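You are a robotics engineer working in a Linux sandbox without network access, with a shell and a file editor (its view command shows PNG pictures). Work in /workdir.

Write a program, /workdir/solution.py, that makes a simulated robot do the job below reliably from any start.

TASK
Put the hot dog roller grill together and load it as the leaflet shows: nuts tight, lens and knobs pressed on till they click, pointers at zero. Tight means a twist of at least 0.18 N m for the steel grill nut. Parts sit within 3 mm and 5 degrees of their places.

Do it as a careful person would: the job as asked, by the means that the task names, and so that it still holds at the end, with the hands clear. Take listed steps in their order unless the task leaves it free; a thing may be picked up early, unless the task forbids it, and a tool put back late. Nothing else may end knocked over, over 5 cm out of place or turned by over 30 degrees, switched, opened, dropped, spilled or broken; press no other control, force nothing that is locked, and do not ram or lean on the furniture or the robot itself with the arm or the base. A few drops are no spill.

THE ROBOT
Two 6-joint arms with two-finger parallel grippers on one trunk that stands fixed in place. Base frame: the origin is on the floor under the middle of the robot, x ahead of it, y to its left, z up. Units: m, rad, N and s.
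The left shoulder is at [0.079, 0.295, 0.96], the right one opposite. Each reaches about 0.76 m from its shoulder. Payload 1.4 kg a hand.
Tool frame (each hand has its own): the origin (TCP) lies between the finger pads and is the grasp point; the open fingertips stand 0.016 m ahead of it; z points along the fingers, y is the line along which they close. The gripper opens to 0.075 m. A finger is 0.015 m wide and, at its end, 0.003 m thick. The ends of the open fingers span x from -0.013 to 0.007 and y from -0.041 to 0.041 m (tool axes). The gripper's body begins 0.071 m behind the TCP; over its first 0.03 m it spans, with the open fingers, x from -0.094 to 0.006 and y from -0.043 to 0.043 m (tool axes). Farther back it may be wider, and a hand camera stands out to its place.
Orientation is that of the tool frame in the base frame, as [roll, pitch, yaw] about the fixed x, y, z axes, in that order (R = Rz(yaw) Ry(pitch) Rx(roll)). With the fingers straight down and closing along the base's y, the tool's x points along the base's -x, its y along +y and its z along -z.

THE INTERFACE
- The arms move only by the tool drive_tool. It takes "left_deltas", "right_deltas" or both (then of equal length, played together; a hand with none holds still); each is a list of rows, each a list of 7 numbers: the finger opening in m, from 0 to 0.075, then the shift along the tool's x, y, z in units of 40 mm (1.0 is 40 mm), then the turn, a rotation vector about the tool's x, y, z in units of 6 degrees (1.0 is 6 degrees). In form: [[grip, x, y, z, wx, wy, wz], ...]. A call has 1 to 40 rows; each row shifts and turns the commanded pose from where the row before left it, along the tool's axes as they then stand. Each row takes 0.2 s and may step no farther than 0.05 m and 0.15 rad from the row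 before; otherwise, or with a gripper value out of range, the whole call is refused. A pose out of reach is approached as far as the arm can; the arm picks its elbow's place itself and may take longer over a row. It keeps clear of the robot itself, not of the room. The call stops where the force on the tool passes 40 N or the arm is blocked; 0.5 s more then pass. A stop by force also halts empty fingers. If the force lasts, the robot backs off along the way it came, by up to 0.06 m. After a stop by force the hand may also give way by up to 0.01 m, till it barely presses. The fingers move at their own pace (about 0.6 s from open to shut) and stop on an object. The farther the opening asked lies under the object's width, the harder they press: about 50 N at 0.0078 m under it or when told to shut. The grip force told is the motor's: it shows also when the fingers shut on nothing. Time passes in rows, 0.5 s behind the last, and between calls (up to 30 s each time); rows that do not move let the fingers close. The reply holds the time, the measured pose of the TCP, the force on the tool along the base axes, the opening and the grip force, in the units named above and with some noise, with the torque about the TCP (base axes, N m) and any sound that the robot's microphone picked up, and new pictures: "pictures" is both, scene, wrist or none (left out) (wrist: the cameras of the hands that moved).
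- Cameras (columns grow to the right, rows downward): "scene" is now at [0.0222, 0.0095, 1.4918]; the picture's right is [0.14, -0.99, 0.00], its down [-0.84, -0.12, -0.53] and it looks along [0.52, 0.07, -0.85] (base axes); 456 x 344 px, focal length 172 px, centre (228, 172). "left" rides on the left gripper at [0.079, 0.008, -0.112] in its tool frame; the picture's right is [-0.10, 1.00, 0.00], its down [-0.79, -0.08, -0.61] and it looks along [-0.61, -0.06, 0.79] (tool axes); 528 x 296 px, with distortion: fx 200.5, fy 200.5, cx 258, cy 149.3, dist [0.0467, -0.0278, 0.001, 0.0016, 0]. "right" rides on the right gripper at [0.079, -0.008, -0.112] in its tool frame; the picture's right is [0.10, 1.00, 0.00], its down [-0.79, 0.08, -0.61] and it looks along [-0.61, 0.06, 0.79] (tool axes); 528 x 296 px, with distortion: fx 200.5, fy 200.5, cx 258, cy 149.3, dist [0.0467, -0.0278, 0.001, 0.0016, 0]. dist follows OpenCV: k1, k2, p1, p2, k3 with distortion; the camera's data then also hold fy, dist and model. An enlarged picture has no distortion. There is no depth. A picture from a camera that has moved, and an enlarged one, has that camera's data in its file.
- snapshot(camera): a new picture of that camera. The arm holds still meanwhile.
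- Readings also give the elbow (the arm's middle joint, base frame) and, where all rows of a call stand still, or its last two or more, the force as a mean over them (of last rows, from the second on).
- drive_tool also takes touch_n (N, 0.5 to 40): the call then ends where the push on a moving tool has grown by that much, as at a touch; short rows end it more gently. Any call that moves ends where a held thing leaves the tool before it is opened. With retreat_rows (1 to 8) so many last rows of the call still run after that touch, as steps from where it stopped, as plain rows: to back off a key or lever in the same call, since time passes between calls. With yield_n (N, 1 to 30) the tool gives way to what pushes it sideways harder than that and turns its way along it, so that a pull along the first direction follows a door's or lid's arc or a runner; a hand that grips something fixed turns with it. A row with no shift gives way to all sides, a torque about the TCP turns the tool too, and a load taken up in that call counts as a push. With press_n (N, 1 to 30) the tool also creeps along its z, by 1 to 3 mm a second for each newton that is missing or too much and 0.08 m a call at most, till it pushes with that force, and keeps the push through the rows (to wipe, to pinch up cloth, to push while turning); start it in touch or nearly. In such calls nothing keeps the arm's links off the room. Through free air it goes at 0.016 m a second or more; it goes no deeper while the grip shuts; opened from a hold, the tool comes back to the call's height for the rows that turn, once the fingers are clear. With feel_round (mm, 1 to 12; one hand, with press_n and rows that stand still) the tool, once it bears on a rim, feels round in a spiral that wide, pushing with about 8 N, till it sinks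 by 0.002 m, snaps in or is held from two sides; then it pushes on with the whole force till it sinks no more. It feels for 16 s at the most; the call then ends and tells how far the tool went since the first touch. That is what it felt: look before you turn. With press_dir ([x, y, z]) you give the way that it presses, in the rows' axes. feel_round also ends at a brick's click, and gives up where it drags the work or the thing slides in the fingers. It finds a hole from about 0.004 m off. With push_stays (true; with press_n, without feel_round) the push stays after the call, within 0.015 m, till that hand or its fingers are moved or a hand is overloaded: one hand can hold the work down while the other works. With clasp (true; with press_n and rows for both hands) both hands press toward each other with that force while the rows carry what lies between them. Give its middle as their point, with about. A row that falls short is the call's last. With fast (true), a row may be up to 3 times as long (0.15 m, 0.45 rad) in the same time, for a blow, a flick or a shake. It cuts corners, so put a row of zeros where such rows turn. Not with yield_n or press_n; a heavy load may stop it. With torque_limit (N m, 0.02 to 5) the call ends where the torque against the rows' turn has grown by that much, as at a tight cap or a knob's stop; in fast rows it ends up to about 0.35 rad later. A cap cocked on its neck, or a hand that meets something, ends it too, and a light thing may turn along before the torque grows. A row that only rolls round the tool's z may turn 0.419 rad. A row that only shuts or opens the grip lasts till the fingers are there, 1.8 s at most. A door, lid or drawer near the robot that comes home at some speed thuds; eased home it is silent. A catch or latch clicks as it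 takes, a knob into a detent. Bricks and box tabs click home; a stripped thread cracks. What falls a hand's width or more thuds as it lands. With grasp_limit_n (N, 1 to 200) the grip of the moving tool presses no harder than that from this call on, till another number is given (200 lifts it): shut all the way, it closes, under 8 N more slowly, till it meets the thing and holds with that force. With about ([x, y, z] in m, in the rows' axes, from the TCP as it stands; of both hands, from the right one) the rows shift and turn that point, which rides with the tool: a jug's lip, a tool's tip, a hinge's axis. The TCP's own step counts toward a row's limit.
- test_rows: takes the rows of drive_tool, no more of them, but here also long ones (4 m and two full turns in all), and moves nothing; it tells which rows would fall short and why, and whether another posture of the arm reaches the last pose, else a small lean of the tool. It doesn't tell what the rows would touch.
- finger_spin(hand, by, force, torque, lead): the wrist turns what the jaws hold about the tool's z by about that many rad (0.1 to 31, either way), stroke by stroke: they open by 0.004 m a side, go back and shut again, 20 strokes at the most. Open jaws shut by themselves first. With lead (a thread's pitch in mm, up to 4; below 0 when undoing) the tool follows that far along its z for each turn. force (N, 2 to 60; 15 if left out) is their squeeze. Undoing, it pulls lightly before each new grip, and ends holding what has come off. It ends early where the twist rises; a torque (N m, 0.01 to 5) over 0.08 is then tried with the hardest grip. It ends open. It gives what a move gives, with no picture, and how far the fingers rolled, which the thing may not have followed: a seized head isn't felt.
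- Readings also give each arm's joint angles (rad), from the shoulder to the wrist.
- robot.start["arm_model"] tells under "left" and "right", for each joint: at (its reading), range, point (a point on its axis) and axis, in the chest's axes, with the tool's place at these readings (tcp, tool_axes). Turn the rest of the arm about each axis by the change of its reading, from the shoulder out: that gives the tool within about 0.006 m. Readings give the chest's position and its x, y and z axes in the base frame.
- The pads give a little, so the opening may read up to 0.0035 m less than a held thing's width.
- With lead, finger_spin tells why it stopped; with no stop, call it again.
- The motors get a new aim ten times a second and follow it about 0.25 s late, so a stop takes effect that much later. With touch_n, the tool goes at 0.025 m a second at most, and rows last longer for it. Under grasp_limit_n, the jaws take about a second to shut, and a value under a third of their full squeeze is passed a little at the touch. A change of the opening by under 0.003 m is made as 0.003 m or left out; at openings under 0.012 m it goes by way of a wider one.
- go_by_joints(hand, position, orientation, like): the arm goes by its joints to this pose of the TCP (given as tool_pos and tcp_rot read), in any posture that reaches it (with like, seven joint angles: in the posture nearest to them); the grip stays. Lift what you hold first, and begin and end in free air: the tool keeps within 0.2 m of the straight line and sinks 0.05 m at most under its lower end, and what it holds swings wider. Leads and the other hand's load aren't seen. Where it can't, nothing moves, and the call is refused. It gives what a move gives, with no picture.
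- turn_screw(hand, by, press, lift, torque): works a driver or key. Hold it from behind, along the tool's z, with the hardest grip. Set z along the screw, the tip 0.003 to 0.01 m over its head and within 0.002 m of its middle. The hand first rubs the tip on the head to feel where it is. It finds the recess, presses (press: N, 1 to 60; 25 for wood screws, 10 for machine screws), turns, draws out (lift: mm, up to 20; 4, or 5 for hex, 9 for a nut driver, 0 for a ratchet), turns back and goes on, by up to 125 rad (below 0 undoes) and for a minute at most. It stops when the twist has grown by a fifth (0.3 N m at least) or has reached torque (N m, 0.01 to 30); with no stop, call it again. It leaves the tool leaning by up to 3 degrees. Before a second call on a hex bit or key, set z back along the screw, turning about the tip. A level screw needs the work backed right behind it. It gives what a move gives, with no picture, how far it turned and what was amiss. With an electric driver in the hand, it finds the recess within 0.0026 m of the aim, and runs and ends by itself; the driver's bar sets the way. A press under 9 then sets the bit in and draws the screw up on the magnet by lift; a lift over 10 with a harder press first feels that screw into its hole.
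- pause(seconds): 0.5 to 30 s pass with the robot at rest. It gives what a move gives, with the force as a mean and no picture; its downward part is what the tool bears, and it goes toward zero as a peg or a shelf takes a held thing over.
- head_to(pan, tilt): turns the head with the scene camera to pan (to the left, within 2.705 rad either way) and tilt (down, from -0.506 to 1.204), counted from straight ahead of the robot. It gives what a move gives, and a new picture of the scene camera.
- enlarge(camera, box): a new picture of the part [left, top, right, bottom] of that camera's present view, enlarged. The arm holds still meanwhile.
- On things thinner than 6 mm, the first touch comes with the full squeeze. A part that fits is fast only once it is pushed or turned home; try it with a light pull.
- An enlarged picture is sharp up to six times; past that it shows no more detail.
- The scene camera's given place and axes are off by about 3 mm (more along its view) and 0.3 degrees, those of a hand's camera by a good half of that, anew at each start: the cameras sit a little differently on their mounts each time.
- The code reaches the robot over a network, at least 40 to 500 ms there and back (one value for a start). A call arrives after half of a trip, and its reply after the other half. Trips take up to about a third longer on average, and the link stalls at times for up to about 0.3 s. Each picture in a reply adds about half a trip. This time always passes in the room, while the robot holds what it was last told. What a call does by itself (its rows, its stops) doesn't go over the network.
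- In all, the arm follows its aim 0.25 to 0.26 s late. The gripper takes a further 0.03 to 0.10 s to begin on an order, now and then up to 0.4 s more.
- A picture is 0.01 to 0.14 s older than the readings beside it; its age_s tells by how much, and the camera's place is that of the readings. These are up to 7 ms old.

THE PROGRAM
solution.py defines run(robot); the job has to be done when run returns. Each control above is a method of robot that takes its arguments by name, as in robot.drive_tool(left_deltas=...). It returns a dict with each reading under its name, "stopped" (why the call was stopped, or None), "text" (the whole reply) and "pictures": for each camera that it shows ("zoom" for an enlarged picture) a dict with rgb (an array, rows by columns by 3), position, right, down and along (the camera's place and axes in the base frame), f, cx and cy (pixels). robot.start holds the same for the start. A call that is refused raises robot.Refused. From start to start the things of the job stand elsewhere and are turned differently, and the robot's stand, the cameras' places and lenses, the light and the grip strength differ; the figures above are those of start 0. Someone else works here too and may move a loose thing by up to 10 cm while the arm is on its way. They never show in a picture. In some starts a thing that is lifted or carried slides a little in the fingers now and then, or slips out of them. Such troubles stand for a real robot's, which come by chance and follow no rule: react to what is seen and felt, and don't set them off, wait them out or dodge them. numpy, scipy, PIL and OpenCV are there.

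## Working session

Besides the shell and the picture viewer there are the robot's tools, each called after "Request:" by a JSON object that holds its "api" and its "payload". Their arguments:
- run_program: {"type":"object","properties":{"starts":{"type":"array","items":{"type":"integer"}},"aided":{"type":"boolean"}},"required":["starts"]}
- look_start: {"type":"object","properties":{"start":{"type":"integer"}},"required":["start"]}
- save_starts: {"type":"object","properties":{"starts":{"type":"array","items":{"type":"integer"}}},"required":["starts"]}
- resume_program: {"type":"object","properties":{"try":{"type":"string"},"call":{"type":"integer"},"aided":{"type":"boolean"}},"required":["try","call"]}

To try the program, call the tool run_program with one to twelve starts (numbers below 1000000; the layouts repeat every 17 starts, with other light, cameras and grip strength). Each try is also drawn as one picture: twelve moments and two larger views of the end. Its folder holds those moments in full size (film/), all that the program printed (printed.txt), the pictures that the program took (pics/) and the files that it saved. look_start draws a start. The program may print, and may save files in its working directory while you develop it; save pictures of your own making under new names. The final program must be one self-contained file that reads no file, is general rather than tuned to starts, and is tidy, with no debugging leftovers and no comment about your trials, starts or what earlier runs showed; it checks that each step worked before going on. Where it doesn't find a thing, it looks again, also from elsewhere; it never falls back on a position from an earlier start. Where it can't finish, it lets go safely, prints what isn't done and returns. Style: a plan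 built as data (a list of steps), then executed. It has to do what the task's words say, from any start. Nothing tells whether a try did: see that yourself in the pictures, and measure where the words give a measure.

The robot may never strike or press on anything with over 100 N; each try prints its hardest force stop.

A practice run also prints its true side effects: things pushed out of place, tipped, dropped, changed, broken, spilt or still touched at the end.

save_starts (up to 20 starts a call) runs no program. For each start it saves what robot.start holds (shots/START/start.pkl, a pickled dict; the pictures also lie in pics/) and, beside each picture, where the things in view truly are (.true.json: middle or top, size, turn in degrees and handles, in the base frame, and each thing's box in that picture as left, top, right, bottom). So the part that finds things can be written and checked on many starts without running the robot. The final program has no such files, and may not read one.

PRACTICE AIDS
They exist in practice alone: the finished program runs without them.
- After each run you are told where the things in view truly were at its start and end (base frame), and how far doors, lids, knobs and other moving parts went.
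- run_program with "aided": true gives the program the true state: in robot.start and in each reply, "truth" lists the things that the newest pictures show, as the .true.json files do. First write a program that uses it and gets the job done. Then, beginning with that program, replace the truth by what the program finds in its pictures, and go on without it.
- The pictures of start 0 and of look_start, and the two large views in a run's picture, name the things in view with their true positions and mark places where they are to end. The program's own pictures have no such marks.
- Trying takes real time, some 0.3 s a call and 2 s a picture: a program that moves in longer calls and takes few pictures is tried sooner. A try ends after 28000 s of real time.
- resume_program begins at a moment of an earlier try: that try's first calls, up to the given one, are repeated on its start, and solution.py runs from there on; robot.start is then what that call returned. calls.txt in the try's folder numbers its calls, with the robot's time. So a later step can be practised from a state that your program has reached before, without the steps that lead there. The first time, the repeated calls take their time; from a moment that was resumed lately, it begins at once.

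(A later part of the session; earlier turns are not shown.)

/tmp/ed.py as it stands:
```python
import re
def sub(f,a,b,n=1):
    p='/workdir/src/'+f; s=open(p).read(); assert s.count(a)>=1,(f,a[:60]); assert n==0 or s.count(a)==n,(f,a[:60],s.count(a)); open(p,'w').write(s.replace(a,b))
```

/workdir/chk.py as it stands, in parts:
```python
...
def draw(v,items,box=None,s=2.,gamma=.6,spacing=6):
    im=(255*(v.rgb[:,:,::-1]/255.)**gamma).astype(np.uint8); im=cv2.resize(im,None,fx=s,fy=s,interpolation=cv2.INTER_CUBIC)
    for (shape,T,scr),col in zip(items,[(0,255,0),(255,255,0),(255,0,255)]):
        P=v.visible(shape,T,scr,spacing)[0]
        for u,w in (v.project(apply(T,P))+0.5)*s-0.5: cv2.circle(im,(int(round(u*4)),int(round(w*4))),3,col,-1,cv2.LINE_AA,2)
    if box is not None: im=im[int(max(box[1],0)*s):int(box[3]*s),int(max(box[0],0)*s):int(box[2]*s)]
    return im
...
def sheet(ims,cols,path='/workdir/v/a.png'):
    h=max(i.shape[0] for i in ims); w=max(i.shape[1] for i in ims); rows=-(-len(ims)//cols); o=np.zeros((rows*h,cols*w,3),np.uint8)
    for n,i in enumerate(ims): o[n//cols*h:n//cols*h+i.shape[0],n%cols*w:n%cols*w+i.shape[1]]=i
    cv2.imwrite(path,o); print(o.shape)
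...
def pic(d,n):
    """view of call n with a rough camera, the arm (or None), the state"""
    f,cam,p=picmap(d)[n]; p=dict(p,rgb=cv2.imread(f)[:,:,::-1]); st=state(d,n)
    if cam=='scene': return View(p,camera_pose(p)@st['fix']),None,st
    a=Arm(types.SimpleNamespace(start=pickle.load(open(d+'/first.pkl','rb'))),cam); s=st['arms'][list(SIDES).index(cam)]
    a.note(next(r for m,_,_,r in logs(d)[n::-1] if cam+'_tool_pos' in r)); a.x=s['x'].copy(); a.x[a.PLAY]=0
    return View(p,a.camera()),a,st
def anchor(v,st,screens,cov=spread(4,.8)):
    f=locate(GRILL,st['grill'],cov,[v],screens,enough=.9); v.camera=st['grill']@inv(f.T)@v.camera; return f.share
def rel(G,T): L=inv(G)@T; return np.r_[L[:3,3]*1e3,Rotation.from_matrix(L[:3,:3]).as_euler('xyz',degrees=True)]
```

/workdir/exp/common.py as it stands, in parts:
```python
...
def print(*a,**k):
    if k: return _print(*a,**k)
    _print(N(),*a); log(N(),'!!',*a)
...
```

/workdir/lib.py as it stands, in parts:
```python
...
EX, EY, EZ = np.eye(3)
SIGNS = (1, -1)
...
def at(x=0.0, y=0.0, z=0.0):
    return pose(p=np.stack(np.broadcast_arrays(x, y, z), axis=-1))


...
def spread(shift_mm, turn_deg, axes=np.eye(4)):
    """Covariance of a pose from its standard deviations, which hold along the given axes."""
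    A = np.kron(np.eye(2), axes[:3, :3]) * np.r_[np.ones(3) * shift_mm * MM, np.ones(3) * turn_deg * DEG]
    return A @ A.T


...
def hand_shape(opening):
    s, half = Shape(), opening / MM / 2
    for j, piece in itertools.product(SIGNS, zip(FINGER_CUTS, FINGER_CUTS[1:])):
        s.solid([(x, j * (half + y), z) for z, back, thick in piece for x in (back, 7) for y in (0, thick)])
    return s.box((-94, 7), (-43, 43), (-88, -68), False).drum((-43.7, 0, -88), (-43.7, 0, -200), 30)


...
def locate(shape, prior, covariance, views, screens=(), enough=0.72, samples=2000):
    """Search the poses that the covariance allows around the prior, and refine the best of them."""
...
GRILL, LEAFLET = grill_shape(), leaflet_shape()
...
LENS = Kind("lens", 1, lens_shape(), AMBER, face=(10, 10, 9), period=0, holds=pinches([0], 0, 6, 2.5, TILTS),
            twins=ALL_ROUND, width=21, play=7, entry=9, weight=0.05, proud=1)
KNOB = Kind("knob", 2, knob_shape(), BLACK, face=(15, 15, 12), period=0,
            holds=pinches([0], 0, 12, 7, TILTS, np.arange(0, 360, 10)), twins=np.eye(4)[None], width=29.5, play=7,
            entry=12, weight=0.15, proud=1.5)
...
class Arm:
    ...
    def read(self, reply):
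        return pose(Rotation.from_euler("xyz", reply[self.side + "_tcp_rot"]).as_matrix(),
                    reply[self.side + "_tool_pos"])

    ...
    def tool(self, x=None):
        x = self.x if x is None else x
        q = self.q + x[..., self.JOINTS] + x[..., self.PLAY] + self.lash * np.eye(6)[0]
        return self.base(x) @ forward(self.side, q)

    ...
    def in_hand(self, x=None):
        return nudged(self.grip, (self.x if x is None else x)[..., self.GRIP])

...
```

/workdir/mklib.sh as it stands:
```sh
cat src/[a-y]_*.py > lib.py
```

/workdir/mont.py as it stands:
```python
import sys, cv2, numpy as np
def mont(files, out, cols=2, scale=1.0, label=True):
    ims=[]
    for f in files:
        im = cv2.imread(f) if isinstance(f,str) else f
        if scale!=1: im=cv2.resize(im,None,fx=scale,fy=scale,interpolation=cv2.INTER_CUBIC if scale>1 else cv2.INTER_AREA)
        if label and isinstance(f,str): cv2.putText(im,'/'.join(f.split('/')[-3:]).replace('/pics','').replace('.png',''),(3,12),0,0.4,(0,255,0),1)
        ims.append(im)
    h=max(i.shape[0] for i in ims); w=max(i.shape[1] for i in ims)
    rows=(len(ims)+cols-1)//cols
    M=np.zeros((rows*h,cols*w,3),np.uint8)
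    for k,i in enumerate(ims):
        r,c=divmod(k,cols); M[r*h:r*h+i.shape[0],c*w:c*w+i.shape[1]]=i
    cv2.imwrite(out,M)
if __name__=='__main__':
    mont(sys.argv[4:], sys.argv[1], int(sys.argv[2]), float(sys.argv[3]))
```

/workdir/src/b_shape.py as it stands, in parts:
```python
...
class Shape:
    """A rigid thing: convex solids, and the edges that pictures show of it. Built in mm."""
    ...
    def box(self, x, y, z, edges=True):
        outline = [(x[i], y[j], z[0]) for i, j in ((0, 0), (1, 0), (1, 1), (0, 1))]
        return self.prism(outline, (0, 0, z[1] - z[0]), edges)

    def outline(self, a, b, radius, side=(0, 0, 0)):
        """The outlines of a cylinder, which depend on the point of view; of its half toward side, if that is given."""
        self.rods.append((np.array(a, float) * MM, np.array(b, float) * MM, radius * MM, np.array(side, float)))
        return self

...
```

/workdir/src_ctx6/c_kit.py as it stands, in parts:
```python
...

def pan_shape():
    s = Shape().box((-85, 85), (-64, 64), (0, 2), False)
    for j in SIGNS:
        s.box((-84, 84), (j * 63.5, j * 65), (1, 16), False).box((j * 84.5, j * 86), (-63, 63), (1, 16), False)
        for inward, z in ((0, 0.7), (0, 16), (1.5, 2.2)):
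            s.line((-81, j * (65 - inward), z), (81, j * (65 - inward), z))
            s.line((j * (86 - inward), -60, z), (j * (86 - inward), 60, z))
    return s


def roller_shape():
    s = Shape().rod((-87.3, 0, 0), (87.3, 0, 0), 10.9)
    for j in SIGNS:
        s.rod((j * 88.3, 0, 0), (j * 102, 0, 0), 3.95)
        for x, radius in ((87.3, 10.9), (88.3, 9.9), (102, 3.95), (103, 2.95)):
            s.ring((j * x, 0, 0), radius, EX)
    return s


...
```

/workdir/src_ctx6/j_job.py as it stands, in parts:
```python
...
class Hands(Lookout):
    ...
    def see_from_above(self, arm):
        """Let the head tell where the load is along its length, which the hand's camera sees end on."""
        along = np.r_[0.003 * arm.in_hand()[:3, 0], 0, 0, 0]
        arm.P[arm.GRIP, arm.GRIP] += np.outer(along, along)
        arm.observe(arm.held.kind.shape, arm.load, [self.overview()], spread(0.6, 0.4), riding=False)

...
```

View /workdir/v/a.png

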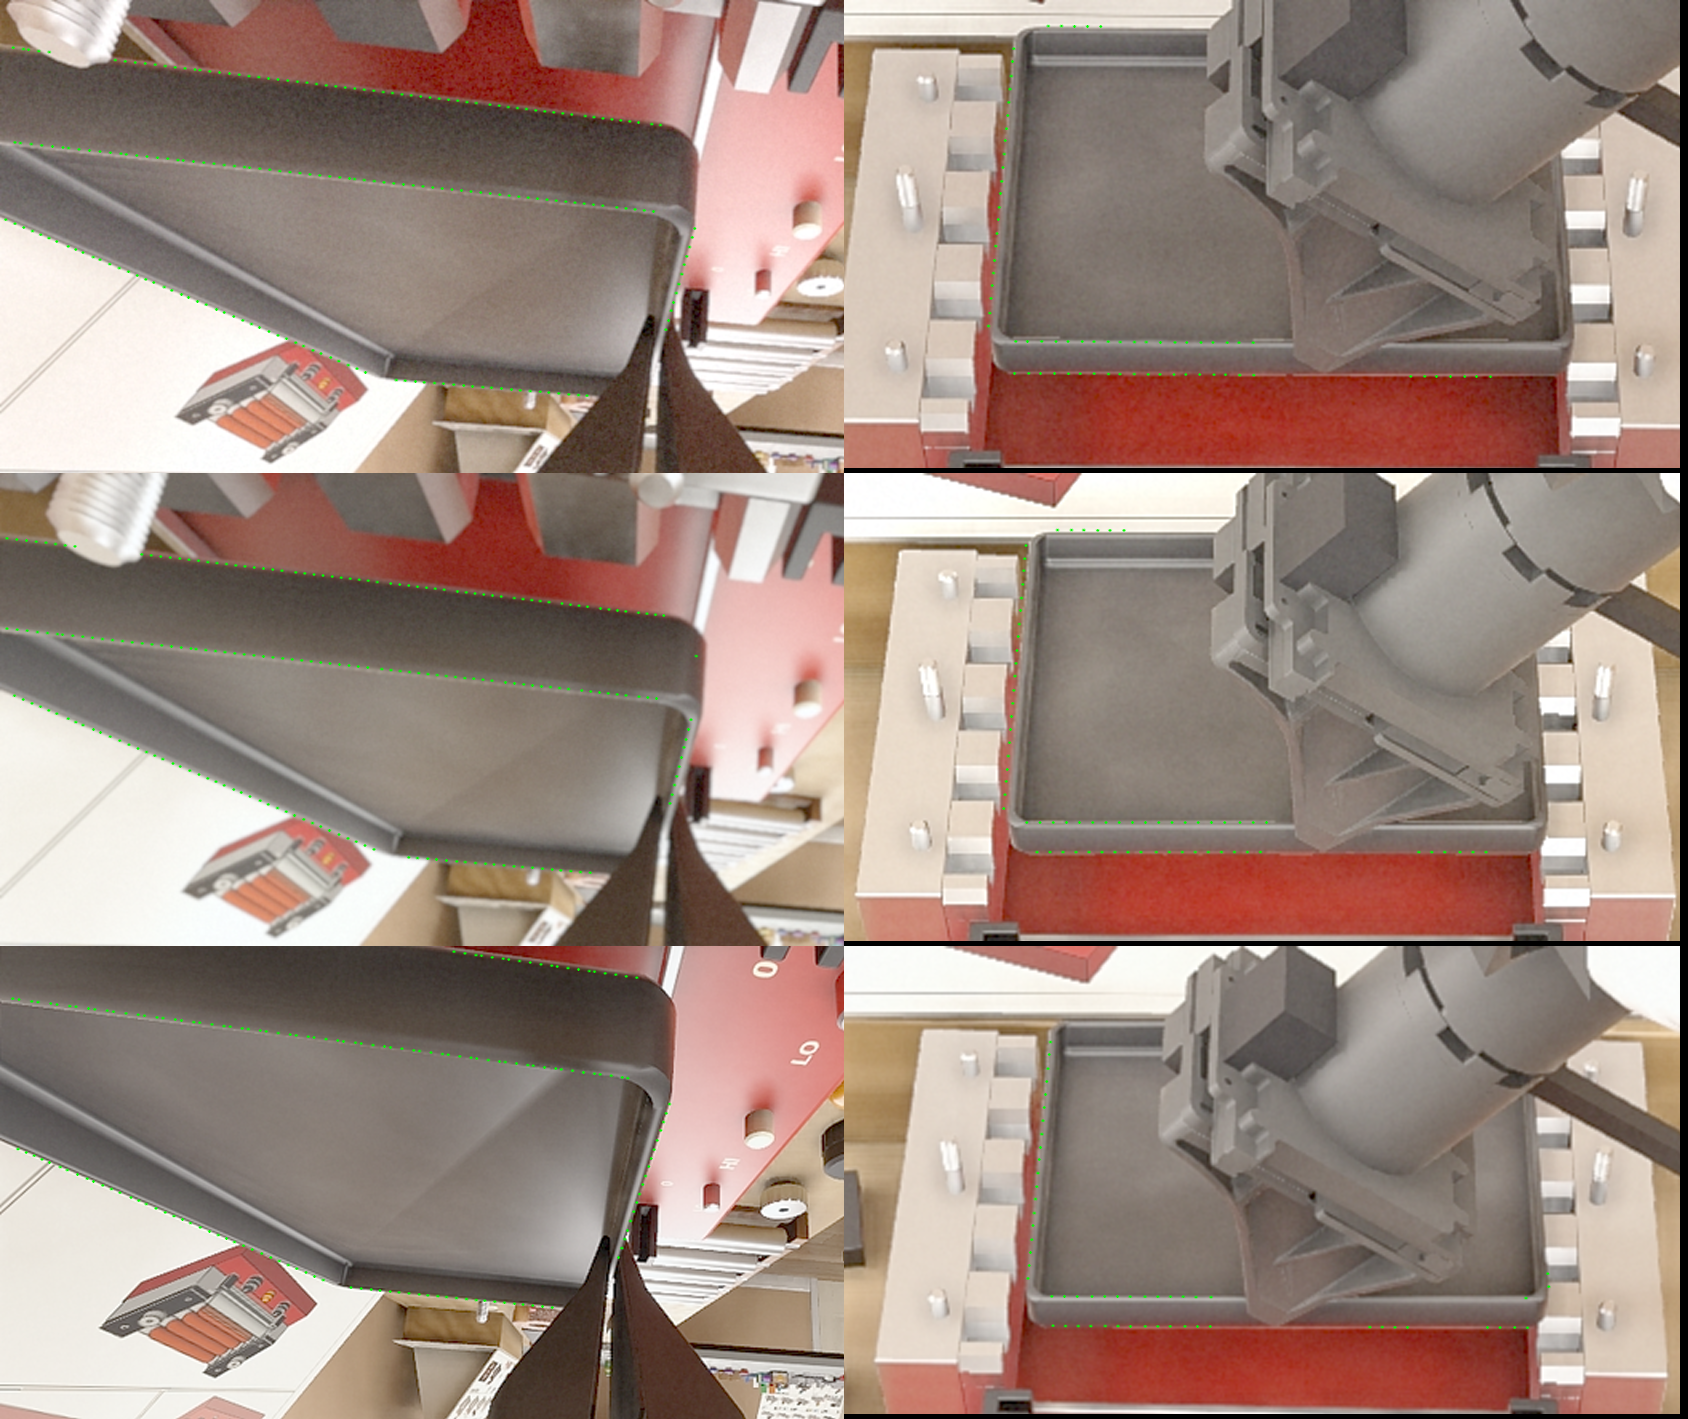

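```bash
cd /workdir && python3 - <<'EOF'
import sys,re; sys.path.insert(0,'/tmp')
from ed import sub
s=open('src/c_kit.py').read(); a=s.index('def pan_shape'); b=s.index('def roller_shape')
s=s[:a]+'''def pan_shape():
    s = Shape().box((-82, 82), (-61, 61), (0, 2), False)
    for j in SIGNS:
        s.box((-83, 83), (j * 63.5, j * 64.8), (3.8, 15.2), False)
        s.box((j * 84.5, j * 85.8), (-62, 62), (3.8, 15.2), False)
        for r, z, up, out in ((0.8, 15.2, EZ, 0), (3.8, 3.8, -EZ, j)):
            s.outline((-80, j * (65 - r), z), (80, j * (65 - r), z), r, up + out * EY)
            s.outline((j * (86 - r), -59, z), (j * (86 - r), 59, z), r, up + out * EX)
    return s


'''+s[b:]; open('src/c_kit.py','w').write(s)
sub('j_job.py','along = np.r_[0.003 * arm.in_hand()','along = np.r_[0.0015 * arm.in_hand()')
EOF
sh mklib.sh; awk '/== STEP left knob/{f=1} f{print; n++} n>62{exit}' runs/019_start23/trace.txt | cut -c1-175
```

```text
#581 == STEP left knob t 1420 cpu 119
#581 >> pick knob left cost 2.8 hold [-4 0 22] tilt 20 lean 0 [-176.4 -59.0 -0.2] yaw -2.9
#582  swing l q [47 49 74 44 104 43] miss [-1.7 0.7 5.3 0.0 -0.7 -0.7] t 1425
#583 SEE l knob ok share 0.70 n 243 off [-2.3 1.1 2.1 -0.2 -0.1 0.1] sd [0.20 0.06 0.21 0.19 0.18 0.56] tool [-0.4 0.6 -1.8 0.2 0.1 0.0] 0.4s
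#584   mv l way [-4 1 -17] miss [-3.7 2.6 -1.0 0.3 -0.2 -0.7] lead [0 0 0] F [-0.2 -0.2 1.2] M [0.02 0.03 0.03] w 43.2
#585   mv l way [-4 3 -21] miss [-0.7 -0.0 -0.1 0.2 -0.3 -0.5] lead [-3 2 -1] F [0.0 0.3 0.4] M [0.01 0.04 0.02] w 43.2
#586  jaws l 0.0 -> 28.8 f 50 moved [-0.1 0.1 -0.4 0.2 -0.1 0.1] F [0.0 0.3 0.8]
#587   mv l way [0 0 35] miss [0.3 0.4 7.3 -0.5 -0.6 -0.6] lead [0 0 0] F [0.0 -0.2 -0.8] M [-0.03 0.02 0.00] w 28.8
#588 SEE l knob ok share 0.72 n 173 off [-0.2 0.0 -0.0 0.2 0.2 -0.5] sd [0.21 0.10 0.17 0.26 0.17 0.56] tool [-0.0 0.0 0.0 0.0 0.0 -0.0] 0.3s
#589  swing l q [30 45 73 47 100 29] miss [2.4 1.4 1.2 -0.1 -0.1 -0.7] t 1437
#590 SEE l knob ok share 0.76 n 91 off [0.3 0.0 -0.2 0.0 -0.1 -0.0] sd [0.48 0.10 0.36 0.24 0.40 0.53] tool [0.0 0.0 -0.0 0.0 -0.0 -0.0] 0.2s
#590 SEE l grill ok share 0.67 n 305 off [-1.0 1.4 -2.8 0.2 0.2 0.1] sd [0.19 0.15 0.19 0.08 0.09 0.08] tool [0.7 -0.9 2.2 -0.2 -0.2 -0.1] 0.4s
#591   mv l way [2 4 -15] miss [-0.0 1.9 -1.9 0.1 -0.0 -0.8] lead [0 0 0] F [0.3 0.1 0.6] M [0.01 -0.01 0.01] w 28.8
#592   mv l way [-0 2 -8] miss [-0.4 -0.3 -0.2 0.1 0.2 -0.3] lead [-0 2 -1] F [-0.3 0.0 -0.2] M [-0.01 0.00 0.00] w 28.8
#593 SEE l knob ok share 0.75 n 100 off [-0.3 0.0 0.3 0.0 -0.3 -0.0] sd [0.41 0.09 0.33 0.22 0.36 0.50] tool [-0.0 0.0 0.0 0.0 0.0 -0.0] 0.3s
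#593 SEE l grill ok share 0.75 n 197 off [0.8 0.1 0.1 -0.0 -0.1 0.0] sd [0.19 0.15 0.19 0.08 0.09 0.08] tool [-0.6 -0.0 0.0 0.0 0.1 -0.0] 0.1s
#594   mv l way [1 -0 -3] miss [0.9 -0.5 2.0 -0.1 0.0 -0.4] lead [-0 2 -1] F [-1.4 0.8 -0.5] M [-0.01 -0.01 -0.04] w 28.8
#595   mv l way [1 -1 2] miss [0.7 -0.5 1.8 -0.2 -0.0 -0.4] lead [1 1 -0] F [-1.2 1.0 -0.4] M [-0.02 0.02 0.00] w 28.8
#596   mv l way [1 -1 2] miss [0.0 -0.1 0.5 -0.0 -0.1 -0.0] lead [1 1 1] F [0.6 -0.8 -0.5] M [0.03 0.01 0.01] w 28.8
#597   mv l way [0 -0 -9] miss [-0.3 0.1 -8.6 -0.0 -0.1 0.0] lead [1 1 1] F [-1.5 -0.2 4.4] M [0.07 0.04 -0.01] w 28.8 push [0.0 0.0 0.0]
#598   mv l way [-0 0 -7] miss [-0.0 -0.0 -6.8 0.1 0.1 -0.0] lead [1 1 1] F [0.2 0.1 6.7] M [0.02 0.06 -0.03] w 28.8 push [-0.0 -0.0 -1.2]
#599   mv l way [-0 -0 -7] miss [0.1 -0.3 -7.1 -0.0 0.0 0.1] lead [1 1 1] F [-1.9 0.5 4.6] M [0.03 0.01 -0.03] w 28.8 push [-0.0 -0.0 -2.4]
#600   mv l way [0 -0 -7] miss [0.4 0.0 -6.4 -0.1 0.1 0.1] lead [1 1 1] F [-2.5 0.8 5.6] M [0.00 0.02 0.00] w 28.8 push [-0.0 -0.0 -3.6]
#601   mv l way [0 0 -7] miss [1.3 0.1 -6.6 -0.0 -0.2 0.4] lead [1 1 1] F [-0.4 0.3 6.9] M [0.01 0.02 -0.02] w 28.8 push [-0.0 -0.0 -4.8]
#601 << lower False [-88.8 54.9 57.4] yaw -0.4
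#602   mv l way [1 0 22] miss [-0.1 1.1 3.0 0.1 -0.5 0.4] lead [1 1 1] F [2.2 -1.2 0.2] M [0.02 0.03 0.02] w 28.8
#603 SEE l knob ok share 0.80 n 89 off [0.3 -0.0 -0.3 -0.0 0.3 -0.0] sd [0.45 0.09 0.35 0.21 0.39 0.48] tool [-0.0 -0.0 -0.0 -0.0 0.0 -0.0] 0.3s
#603 SEE l grill ok share 0.73 n 261 off [-0.3 -0.4 0.2 0.0 0.0 -0.1] sd [0.17 0.14 0.19 0.08 0.09 0.08] tool [0.2 0.3 -0.2 -0.0 -0.0 0.1] 0.1s
#604   mv l way [-1 1 -7] miss [-2.4 1.2 -2.5 0.2 0.0 0.2] lead [1 1 1] F [1.9 -1.2 -0.2] M [-0.01 0.05 -0.02] w 28.8
#605   mv l way [-2 1 -8] miss [1.2 -0.4 1.3 0.2 -0.2 0.4] lead [-1 2 -1] F [0.2 -0.2 0.1] M [-0.03 0.01 -0.01] w 28.8
#606 SEE l knob ok share 0.77 n 103 off [-0.4 0.0 0.3 0.0 -0.1 -0.0] sd [0.40 0.08 0.32 0.19 0.34 0.45] tool [0.0 0.0 0.0 0.0 0.0 -0.0] 0.3s
#606 SEE l grill ok share 0.77 n 189 off [-0.1 0.0 -0.4 0.0 0.0 -0.1] sd [0.20 0.14 0.19 0.07 0.09 0.08] tool [0.0 -0.1 0.3 -0.0 -0.0 0.0] 0.1s
#607   mv l way [2 -0 -1] miss [0.8 0.2 -0.9 0.4 -0.0 0.3] lead [-1 2 -1] F [-1.1 1.0 -0.2] M [-0.02 0.02 -0.01] w 28.8
#608   mv l way [1 0 -1] miss [0.5 -1.2 1.6 -0.1 -0.0 0.1] lead [-0 2 -1] F [-1.1 0.3 0.4] M [-0.02 0.03 0.01] w 28.8
#609   mv l way [1 -1 2] miss [0.2 -0.6 0.6 -0.1 -0.2 0.1] lead [0 1 -0] F [-1.5 2.1 -0.8] M [-0.03 0.00 -0.04] w 28.8
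#610   mv l way [0 -1 -9] miss [-0.1 -0.5 -8.3 -0.1 -0.2 0.2] lead [0 1 -0] F [-1.9 0.5 3.6] M [0.02 0.04 0.00] w 28.8 push [0.0 0.0 0.0]
#611   mv l way [-0 -0 -7] miss [0.2 -1.2 -6.2 -0.1 0.1 -0.3] lead [0 1 -0] F [-0.8 0.3 5.7] M [0.00 0.07 0.01] w 28.8 push [-0.0 -0.0 -1.2]
#612   mv l way [0 -1 -7] miss [0.4 -0.8 -6.9 -0.2 -0.1 -0.2] lead [0 1 -0] F [-1.9 1.1 5.6] M [0.00 0.02 0.00] w 28.8 push [-0.0 -0.0 -2.4]
#613   mv l way [0 -1 -7] miss [0.8 -0.5 -7.0 -0.2 -0.1 -0.2] lead [0 1 -0] F [-0.7 0.2 7.9] M [0.00 0.02 0.00] w 28.8 push [-0.0 -0.0 -3.6]
#614   mv l way [1 -1 -7] miss [0.9 -0.6 -6.6 -0.2 -0.2 -0.1] lead [0 1 -0] F [-2.0 1.3 7.7] M [0.04 0.01 -0.01] w 28.8 push [-0.0 -0.0 -4.8]
#614 << lower False [-88.5 55.7 56.9] yaw 0.1
#615   mv l way [1 -1 22] miss [2.2 -0.7 8.4 -0.4 -0.8 -0.3] lead [0 1 -0] F [-1.5 0.9 -0.9] M [-0.02 0.02 -0.03] w 28.8
#616 SEE l knob ok share 0.77 n 95 off [-0.0 0.0 0.1 0.0 -0.0 -0.0] sd [0.42 0.08 0.35 0.18 0.37 0.43] tool [0.0 0.0 0.0 0.0 0.0 -0.0] 0.3s
#616 SEE l grill ok share 0.77 n 215 off [0.4 0.3 -0.2 0.0 -0.0 0.0] sd [0.18 0.15 0.19 0.08 0.09 0.08] tool [-0.3 -0.2 0.2 -0.0 0.0 -0.0] 0.1s
#617   mv l way [2 -1 -3] miss [-0.6 1.0 -0.7 0.1 0.2 -0.4] lead [0 1 -0] F [-0.3 0.0 -1.3] M [0.01 -0.02 0.01] w 28.8
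#618   mv l way [-1 1 -7] miss [0.6 0.3 -1.4 0.1 0.2 -0.3] lead [-0 2 -1] F [-0.3 0.3 0.3] M [0.00 0.02 0.02] w 28.8
#619 SEE l knob ok share 0.80 n 100 off [-0.0 0.0 -0.0 -0.0 0.2 0.0] sd [0.40 0.07 0.31 0.17 0.34 0.41] tool [-0.0 0.0 0.0 0.0 0.0 -0.0] 0.3s
#619 SEE l grill ok share 0.78 n 203 off [-0.0 0.4 -0.4 0.0 0.0 0.0] sd [0.19 0.14 0.18 0.07 0.09 0.08] tool [0.0 -0.3 0.3 -0.0 -0.0 -0.0] 0.1s
#620   mv l way [1 1 -4] miss [0.5 0.1 0.5 -0.1 -0.1 -0.1] lead [-0 2 -1] F [-1.0 0.9 0.8] M [-0.02 0.03 0.00] w 28.8
#621   mv l way [0 0 -9] miss [0.2 -0.0 -8.5 -0.1 0.0 0.1] lead [-0 2 -1] F [-1.3 0.1 5.0] M [-0.02 0.05 0.04] w 28.8 push [0.0 0.0 0.0]
#622   mv l way [0 -0 -7] miss [0.4 -0.0 -7.0 -0.1 0.0 0.1] lead [-0 2 -1] F [-0.9 -0.1 6.4] M [0.01 0.03 0.00] w 28.8 push [-0.0 -0.0 -1.2]
#623   mv l way [0 -0 -7] miss [0.5 -0.4 -6.7 -0.1 0.2 -0.0] lead [-0 2 -1] F [-1.9 0.1 6.6] M [-0.01 0.02 -0.01] w 28.8 push [-0.0 -0.0 -2.4]
#624   mv l way [0 -0 -7] miss [0.7 -0.5 -6.7 -0.1 0.2 0.0] lead [-0 2 -1] F [-2.0 0.7 5.5] M [0.01 0.02 0.03] w 28.8 push [-0.0 -0.0 -3.6]
#625   mv l way [1 -1 -7] miss [0.9 -0.5 -6.9 0.0 0.3 0.1] lead [-0 2 -1] F [-0.9 0.8 8.0] M [0.02 0.01 0.01] w 28.8 push [-0.0 -0.0 -4.8]
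#625 << lower False [-88.3 55.5 57.8] yaw -0.1
#626   mv l way [1 -1 21] miss [1.4 -0.7 8.4 -0.5 -0.6 0.0] lead [-0 2 -1] F [-0.4 -0.4 -0.5] M [-0.01 0.01 -0.05] w 28.8
#626 !! left knob: the knob doesn't go into its place
#626 >> recover {'keep_hold': True}
#627  jaws l 0.0 -> 28.8 f 51 moved [0.0 0.0 -0.1 0.0 0.0 0.0] F [0.0 -0.8 0.1]
#629  jaws l 0.0 -> 28.8 f 51 moved [0.0 0.0 -0.1 0.0 0.0 0.0] F [-0.5 0.3 1.1]
#630   mv l way [0 -0 35] miss [2.0 -0.8 7.5 -0.4 -0.8 -0.3] lead [0 0 0] F [1.6 0.4 -0.8] M [0.00 -0.02 -0.03] w 28.8
#631 OVER share 0.64 n 251 off [0.6 -0.0 -0.3 0.1 -0.1 -0.0]
#632  swing l q [29 46 73 47 101 30] miss [0.4 0.7 1.9 -0.1 -0.1 -1.1] t 1496
```

```bash
cd /workdir && python3 mont.py v/a.png 2 1 runs/019_start23/o_0583_knob.jpg runs/019_start23/o_0588_knob.jpg runs/019_start23/o_0593_knob.jpg runs/019_start23/o_0593_grill.jpg runs/019_start17/o_0624_check0.jpg runs/019_start24/o_0612_check0.jpg
```

```text
(no output)
```

View /workdir/v/a.png

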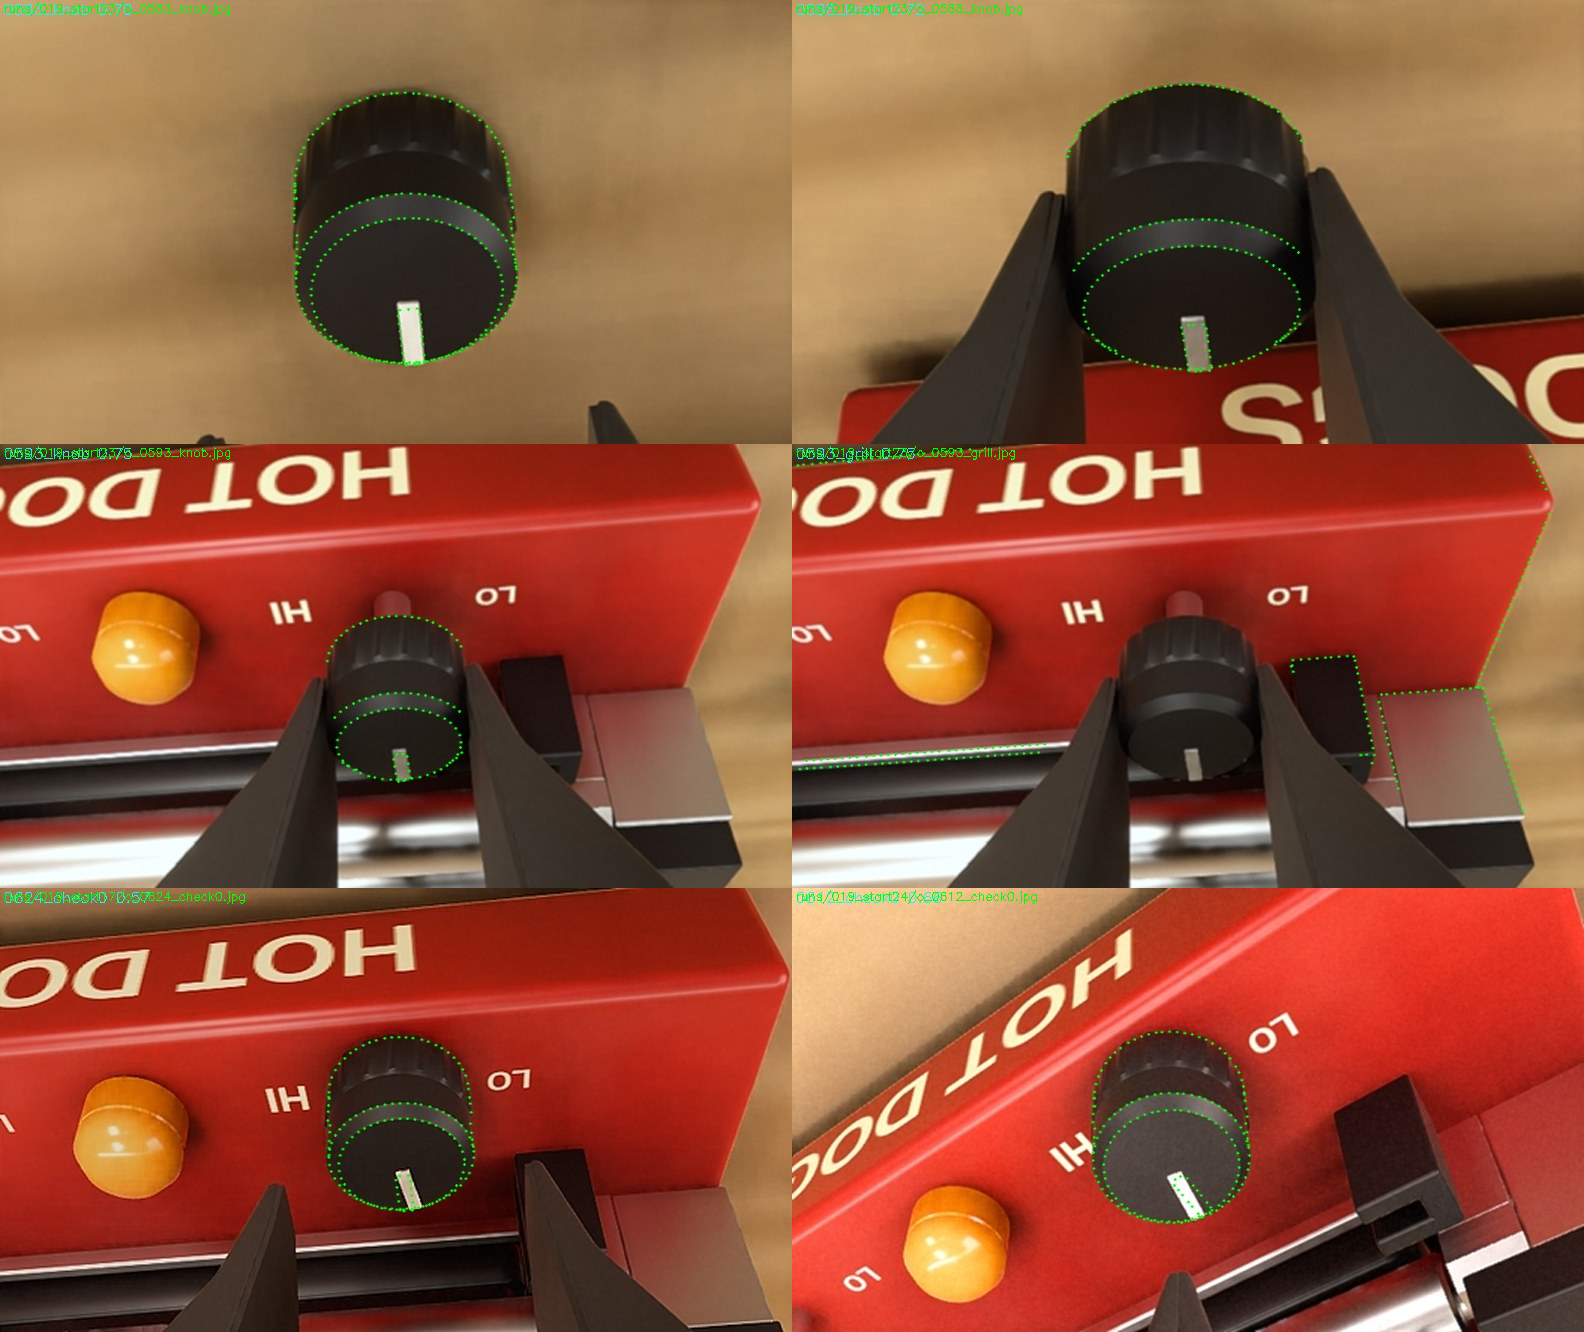

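```bash
cd /workdir && for s in 17 19 23 24; do echo == $s; awk '/== STEP/{st=$4" "$5} /<< lower/{ if (st ~ /nut|lens|knob|splash/) {k++; if (c[st]++<5) print st, $0}}' runs/019_start$s/trace.txt | cut -c1-100; done; for s in 17 24; do grep "SEE . knob\|>> pick knob" runs/019_start$s/trace.txt | head -12 | cut -c1-130; done
```

```text
== 17
left nut #322 << lower True [27.3 112.7 102.7] yaw -9.7
right nut #413 << lower True [27.2 -112.3 102.7] yaw 9.8
lens t #520 << lower True [-86.7 -0.7 45.7] yaw -40.2
left knob #561 << lower False [-86.5 54.1 56.2] yaw -0.1
left knob #577 << lower False [-90.3 56.2 53.3] yaw -0.1
left knob #608 << lower False [-87.0 54.9 56.9] yaw -0.1
left knob #619 << lower True [-90.4 55.7 45.9] yaw -0.0
right knob #701 << lower True [-89.2 -54.5 47.7] yaw 0.2
splash guard #739 << lower True [-59.9 -0.2 46.2] yaw 90.1
== 19
left nut #410 << lower True [26.5 112.5 104.3] yaw -10.1
right nut #500 << lower True [26.8 -113.3 102.1] yaw -40.3
lens t #617 << lower True [-86.7 0.2 45.0] yaw 20.4
left knob #655 << lower True [-88.0 55.5 47.2] yaw 0.2
right knob #704 << lower True [-87.2 -55.4 47.2] yaw -0.3
splash guard #766 << lower False [-61.0 -0.7 48.0] yaw -90.1
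splash guard #774 << lower False [-60.8 -1.4 73.9] yaw -90.1
splash guard #788 << lower True [-61.0 -0.5 47.6] yaw -90.1
splash guard #812 << lower False [-58.0 -3.7 71.2] yaw -90.1
splash guard #824 << lower False [-57.9 -2.0 72.3] yaw -90.0
== 23
left nut #381 << lower True [27.7 112.2 102.7] yaw -9.6
right nut #474 << lower True [27.1 -112.1 102.2] yaw 9.9
lens t #563 << lower True [-87.7 0.2 44.7] yaw -30.1
left knob #601 << lower False [-88.8 54.9 57.4] yaw -0.4
left knob #614 << lower False [-88.5 55.7 56.9] yaw 0.1
left knob #625 << lower False [-88.3 55.5 57.8] yaw -0.1
left knob #647 << lower False [-88.8 55.4 57.3] yaw -0.1
left knob #658 << lower False [-86.9 54.7 58.2] yaw -0.1
right knob #926 << lower False [-86.5 -55.0 58.2] yaw 0.1
right knob #939 << lower False [-87.6 -55.8 58.2] yaw 0.1
right knob #950 << lower False [-87.3 -55.4 58.3] yaw 0.2
right knob #973 << lower False [-88.9 -55.5 57.2] yaw 0.0
right knob #986 << lower False [-87.4 -55.4 58.6] yaw 0.1
== 24
left nut #352 << lower True [27.4 112.2 101.8] yaw -9.8
right nut #445 << lower True [26.1 -113.0 102.4] yaw 9.8
lens t #552 << lower True [-87.2 -0.3 44.7] yaw -30.1
left knob #594 << lower True [-87.9 55.1 47.8] yaw -0.1
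right knob #634 << lower False [-86.2 -54.4 57.6] yaw 0.1
right knob #650 << lower False [-85.9 -54.5 57.4] yaw -0.0
right knob #664 << lower True [-88.2 -54.4 47.7] yaw 0.3
splash guard #705 << lower True [-60.4 0.0 45.5] yaw 89.8
#540 >> pick knob left cost 2.7 hold [-4 0 22] tilt 20 lean 0 [-202.3 51.2 -0.3] yaw -26.1
#542 SEE l knob ok share 0.67 n 232 off [-2.2 0.3 2.1 -0.1 -0.1 0.2] sd [0.19 0.13 0.22 0.20 0.18 2.82] tool [-0.6 0.8 -1.7 0.2 0.
#548 SEE l knob ok share 0.73 n 161 off [0.2 -0.1 0.3 0.2 0.4 0.0] sd [0.19 0.14 0.16 0.24 0.19 1.50] tool [-0.0 -0.0 0.0 -0.0 -0.
#550 SEE l knob ok share 0.70 n 85 off [0.3 0.0 -0.2 0.0 -0.1 0.1] sd [0.51 0.11 0.37 0.24 0.40 1.49] tool [0.0 -0.0 -0.0 -0.0 -0.
#554 SEE l knob ok share 0.67 n 98 off [-0.1 0.0 0.2 -0.0 -0.2 0.0] sd [0.46 0.10 0.38 0.22 0.36 1.48] tool [-0.0 -0.0 0.0 -0.0 0.
#563 SEE l knob ok share 0.72 n 87 off [0.1 -0.0 -0.2 0.0 0.3 0.1] sd [0.46 0.09 0.35 0.21 0.37 1.47] tool [0.0 -0.0 0.0 -0.0 -0.0
#566 SEE l knob ok share 0.71 n 96 off [-0.2 0.0 0.2 -0.0 -0.1 0.0] sd [0.42 0.09 0.32 0.20 0.33 1.46] tool [-0.0 -0.0 0.0 -0.0 0.
#579 SEE l knob ok share 0.75 n 111 off [-0.0 -0.0 0.0 -0.0 -0.5 0.1] sd [0.36 0.08 0.27 0.18 0.28 1.43] tool [0.0 -0.0 -0.0 -0.0 
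#584 SEE l knob ok share 0.74 n 111 off [0.0 0.0 -0.0 0.0 -0.5 0.0] sd [0.36 0.08 0.27 0.17 0.27 1.42] tool [0.0 0.0 0.0 0.0 0.0 0
#598 SEE l knob ok share 0.72 n 84 off [0.6 0.0 -0.3 -0.0 -1.7 -0.1] sd [0.51 0.08 0.39 0.16 0.42 1.40] tool [-0.0 0.0 -0.0 0.0 0.
#601 SEE l knob ok share 0.70 n 100 off [-0.1 0.0 0.2 -0.0 -0.3 -0.2] sd [0.41 0.07 0.35 0.17 0.34 1.38] tool [0.0 0.0 -0.0 0.0 0.
#610 SEE l knob ok share 0.69 n 93 off [0.1 0.0 -0.1 -0.0 0.1 -0.1] sd [0.44 0.07 0.38 0.17 0.38 1.37] tool [-0.0 0.0 -0.0 0.0 0.0
#570 >> pick knob left cost 3.0 hold [-0 -0 21] tilt 0 lean 0 [-167.1 63.4 -0.2] yaw -162.4
#572 SEE l knob ok share 0.73 n 227 off [-1.7 3.6 2.3 -0.1 0.0 -0.1] sd [0.08 0.15 0.25 0.22 0.21 2.58] tool [-0.4 -0.0 -1.9 0.0 0
#580 SEE l knob ok share 0.64 n 205 off [-0.3 -1.0 0.2 -0.1 0.2 -0.1] sd [0.12 0.19 0.22 0.22 0.32 1.25] tool [-0.0 -0.0 0.0 -0.0 
#582 SEE l knob ok share 0.63 n 133 off [0.2 0.3 -0.2 0.5 -0.3 0.0] sd [0.20 0.28 0.40 0.35 0.31 1.24] tool [-0.0 -0.0 -0.0 -0.0 0
#585 SEE l knob ok share 0.64 n 139 off [-0.1 -0.2 0.2 -0.2 0.1 -0.1] sd [0.17 0.25 0.36 0.32 0.27 1.19] tool [0.0 -0.0 -0.0 -0.0 
#612 >> pick knob right cost 3.1 hold [-0 0 21] tilt 0 lean 0 [-183.0 -112.4 -0.3] yaw 170.8
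#615 SEE r knob ok share 0.72 n 222 off [-1.7 -2.2 2.7 0.1 0.1 -2.1] sd [0.11 0.17 0.28 0.24 0.24 0.59] tool [-0.3 -0.0 -2.2 0.0 0
#622 SEE r knob ok share 0.67 n 205 off [0.3 -0.2 0.3 -0.1 0.3 -0.0] sd [0.12 0.16 0.20 0.22 0.28 0.51] tool [0.0 -0.0 0.0 0.0 -0.
#624 SEE r knob ok share 0.75 n 131 off [0.1 -0.2 -0.2 -0.3 -0.2 0.1] sd [0.20 0.27 0.38 0.37 0.29 0.46] tool [-0.0 0.0 -0.0 0.0 0
#628 SEE r knob ok share 0.78 n 143 off [-0.0 0.0 -0.0 0.0 0.0 0.1] sd [0.16 0.21 0.31 0.30 0.25 0.41] tool [0.0 -0.0 -0.0 0.0 -0.
#636 SEE r knob ok share 0.76 n 137 off [0.0 0.0 0.0 0.0 0.0 0.1] sd [0.16 0.23 0.34 0.31 0.25 0.37] tool [-0.0 0.0 -0.0 0.0 -0.0 
#640 SEE r knob ok share 0.77 n 138 off [-0.0 0.0 -0.0 0.0 0.0 0.0] sd [0.15 0.22 0.32 0.30 0.24 0.35] tool [0.0 0.0 -0.0 0.0 -0.0
```

```bash
cd /workdir && sh mklib.sh && python3 - <<'EOF'
from chk import *
ims=[]
for d,n,sy in (('runs/019_start23',590,1),('runs/019_start23',593,1),('runs/019_start23',603,1),('runs/019_start17',554,1),('runs/019_start17',550,1),('runs/019_start24',585,1)):
    v,a,st=pic(d,n); G=st['grill']; T=G@at(-.0875,sy*.055,.045+.02); scr=[(hand_shape(a.width),a.tool(),.002)]
    scr+=[(K[k].shape,P,.0005) for k,P,_,pl,_ in st['things'] if pl and k!='knob']
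    f=locate(KNOB.shape,T,spread((3,3,8),1),[v],scr,enough=.7)
    s=anchor(v,st,scr+[(KNOB.shape,f.T,.002)],spread(2,.3)); f=locate(KNOB.shape,T,spread((3,3,8),.5),[v],scr,enough=.7)
    print(n,f'{s:.2f} {f.share:.2f}',rel(G,f.T),rel(G,v.camera)[:3],v.f)
    ims.append(draw(v,[(KNOB.shape,f.T,scr),(GRILL,G,scr[1:]),(LENS.shape,G@at(-.0875,0,.045),[])],(20,0,500,230),1.7,.6,4))
sheet(ims,2)
EOF
```

```text
590 0.67 0.77 [-88.7   51.26  82.77  -0.01   0.05  -0.01] [-201.79   57.06  182.81] 421.3
593 0.78 0.75 [-88.38  54.73  63.27  -0.04  -0.09   0.03] [-200.88   60.39  162.84] 462.9
603 0.74 0.77 [-86.92  54.13  75.63  -0.01   0.4   -0.04] [-197.98   61.54  176.99] 424.2
554 0.84 0.65 [-89.52  55.35  59.19   0.09  -0.11   0.  ] [-207.     62.18  159.09] 489.0
550 0.82 0.72 [-86.98  55.56  82.19  -0.07   0.11   0.01] [-204.47   62.57  182.8 ] 424.4
585 0.78 0.61 [-86.94  54.04  63.4    0.07  -0.29   0.02] [-132.57  -12.61  193.64] 542.0
(1173, 1632, 3)
```

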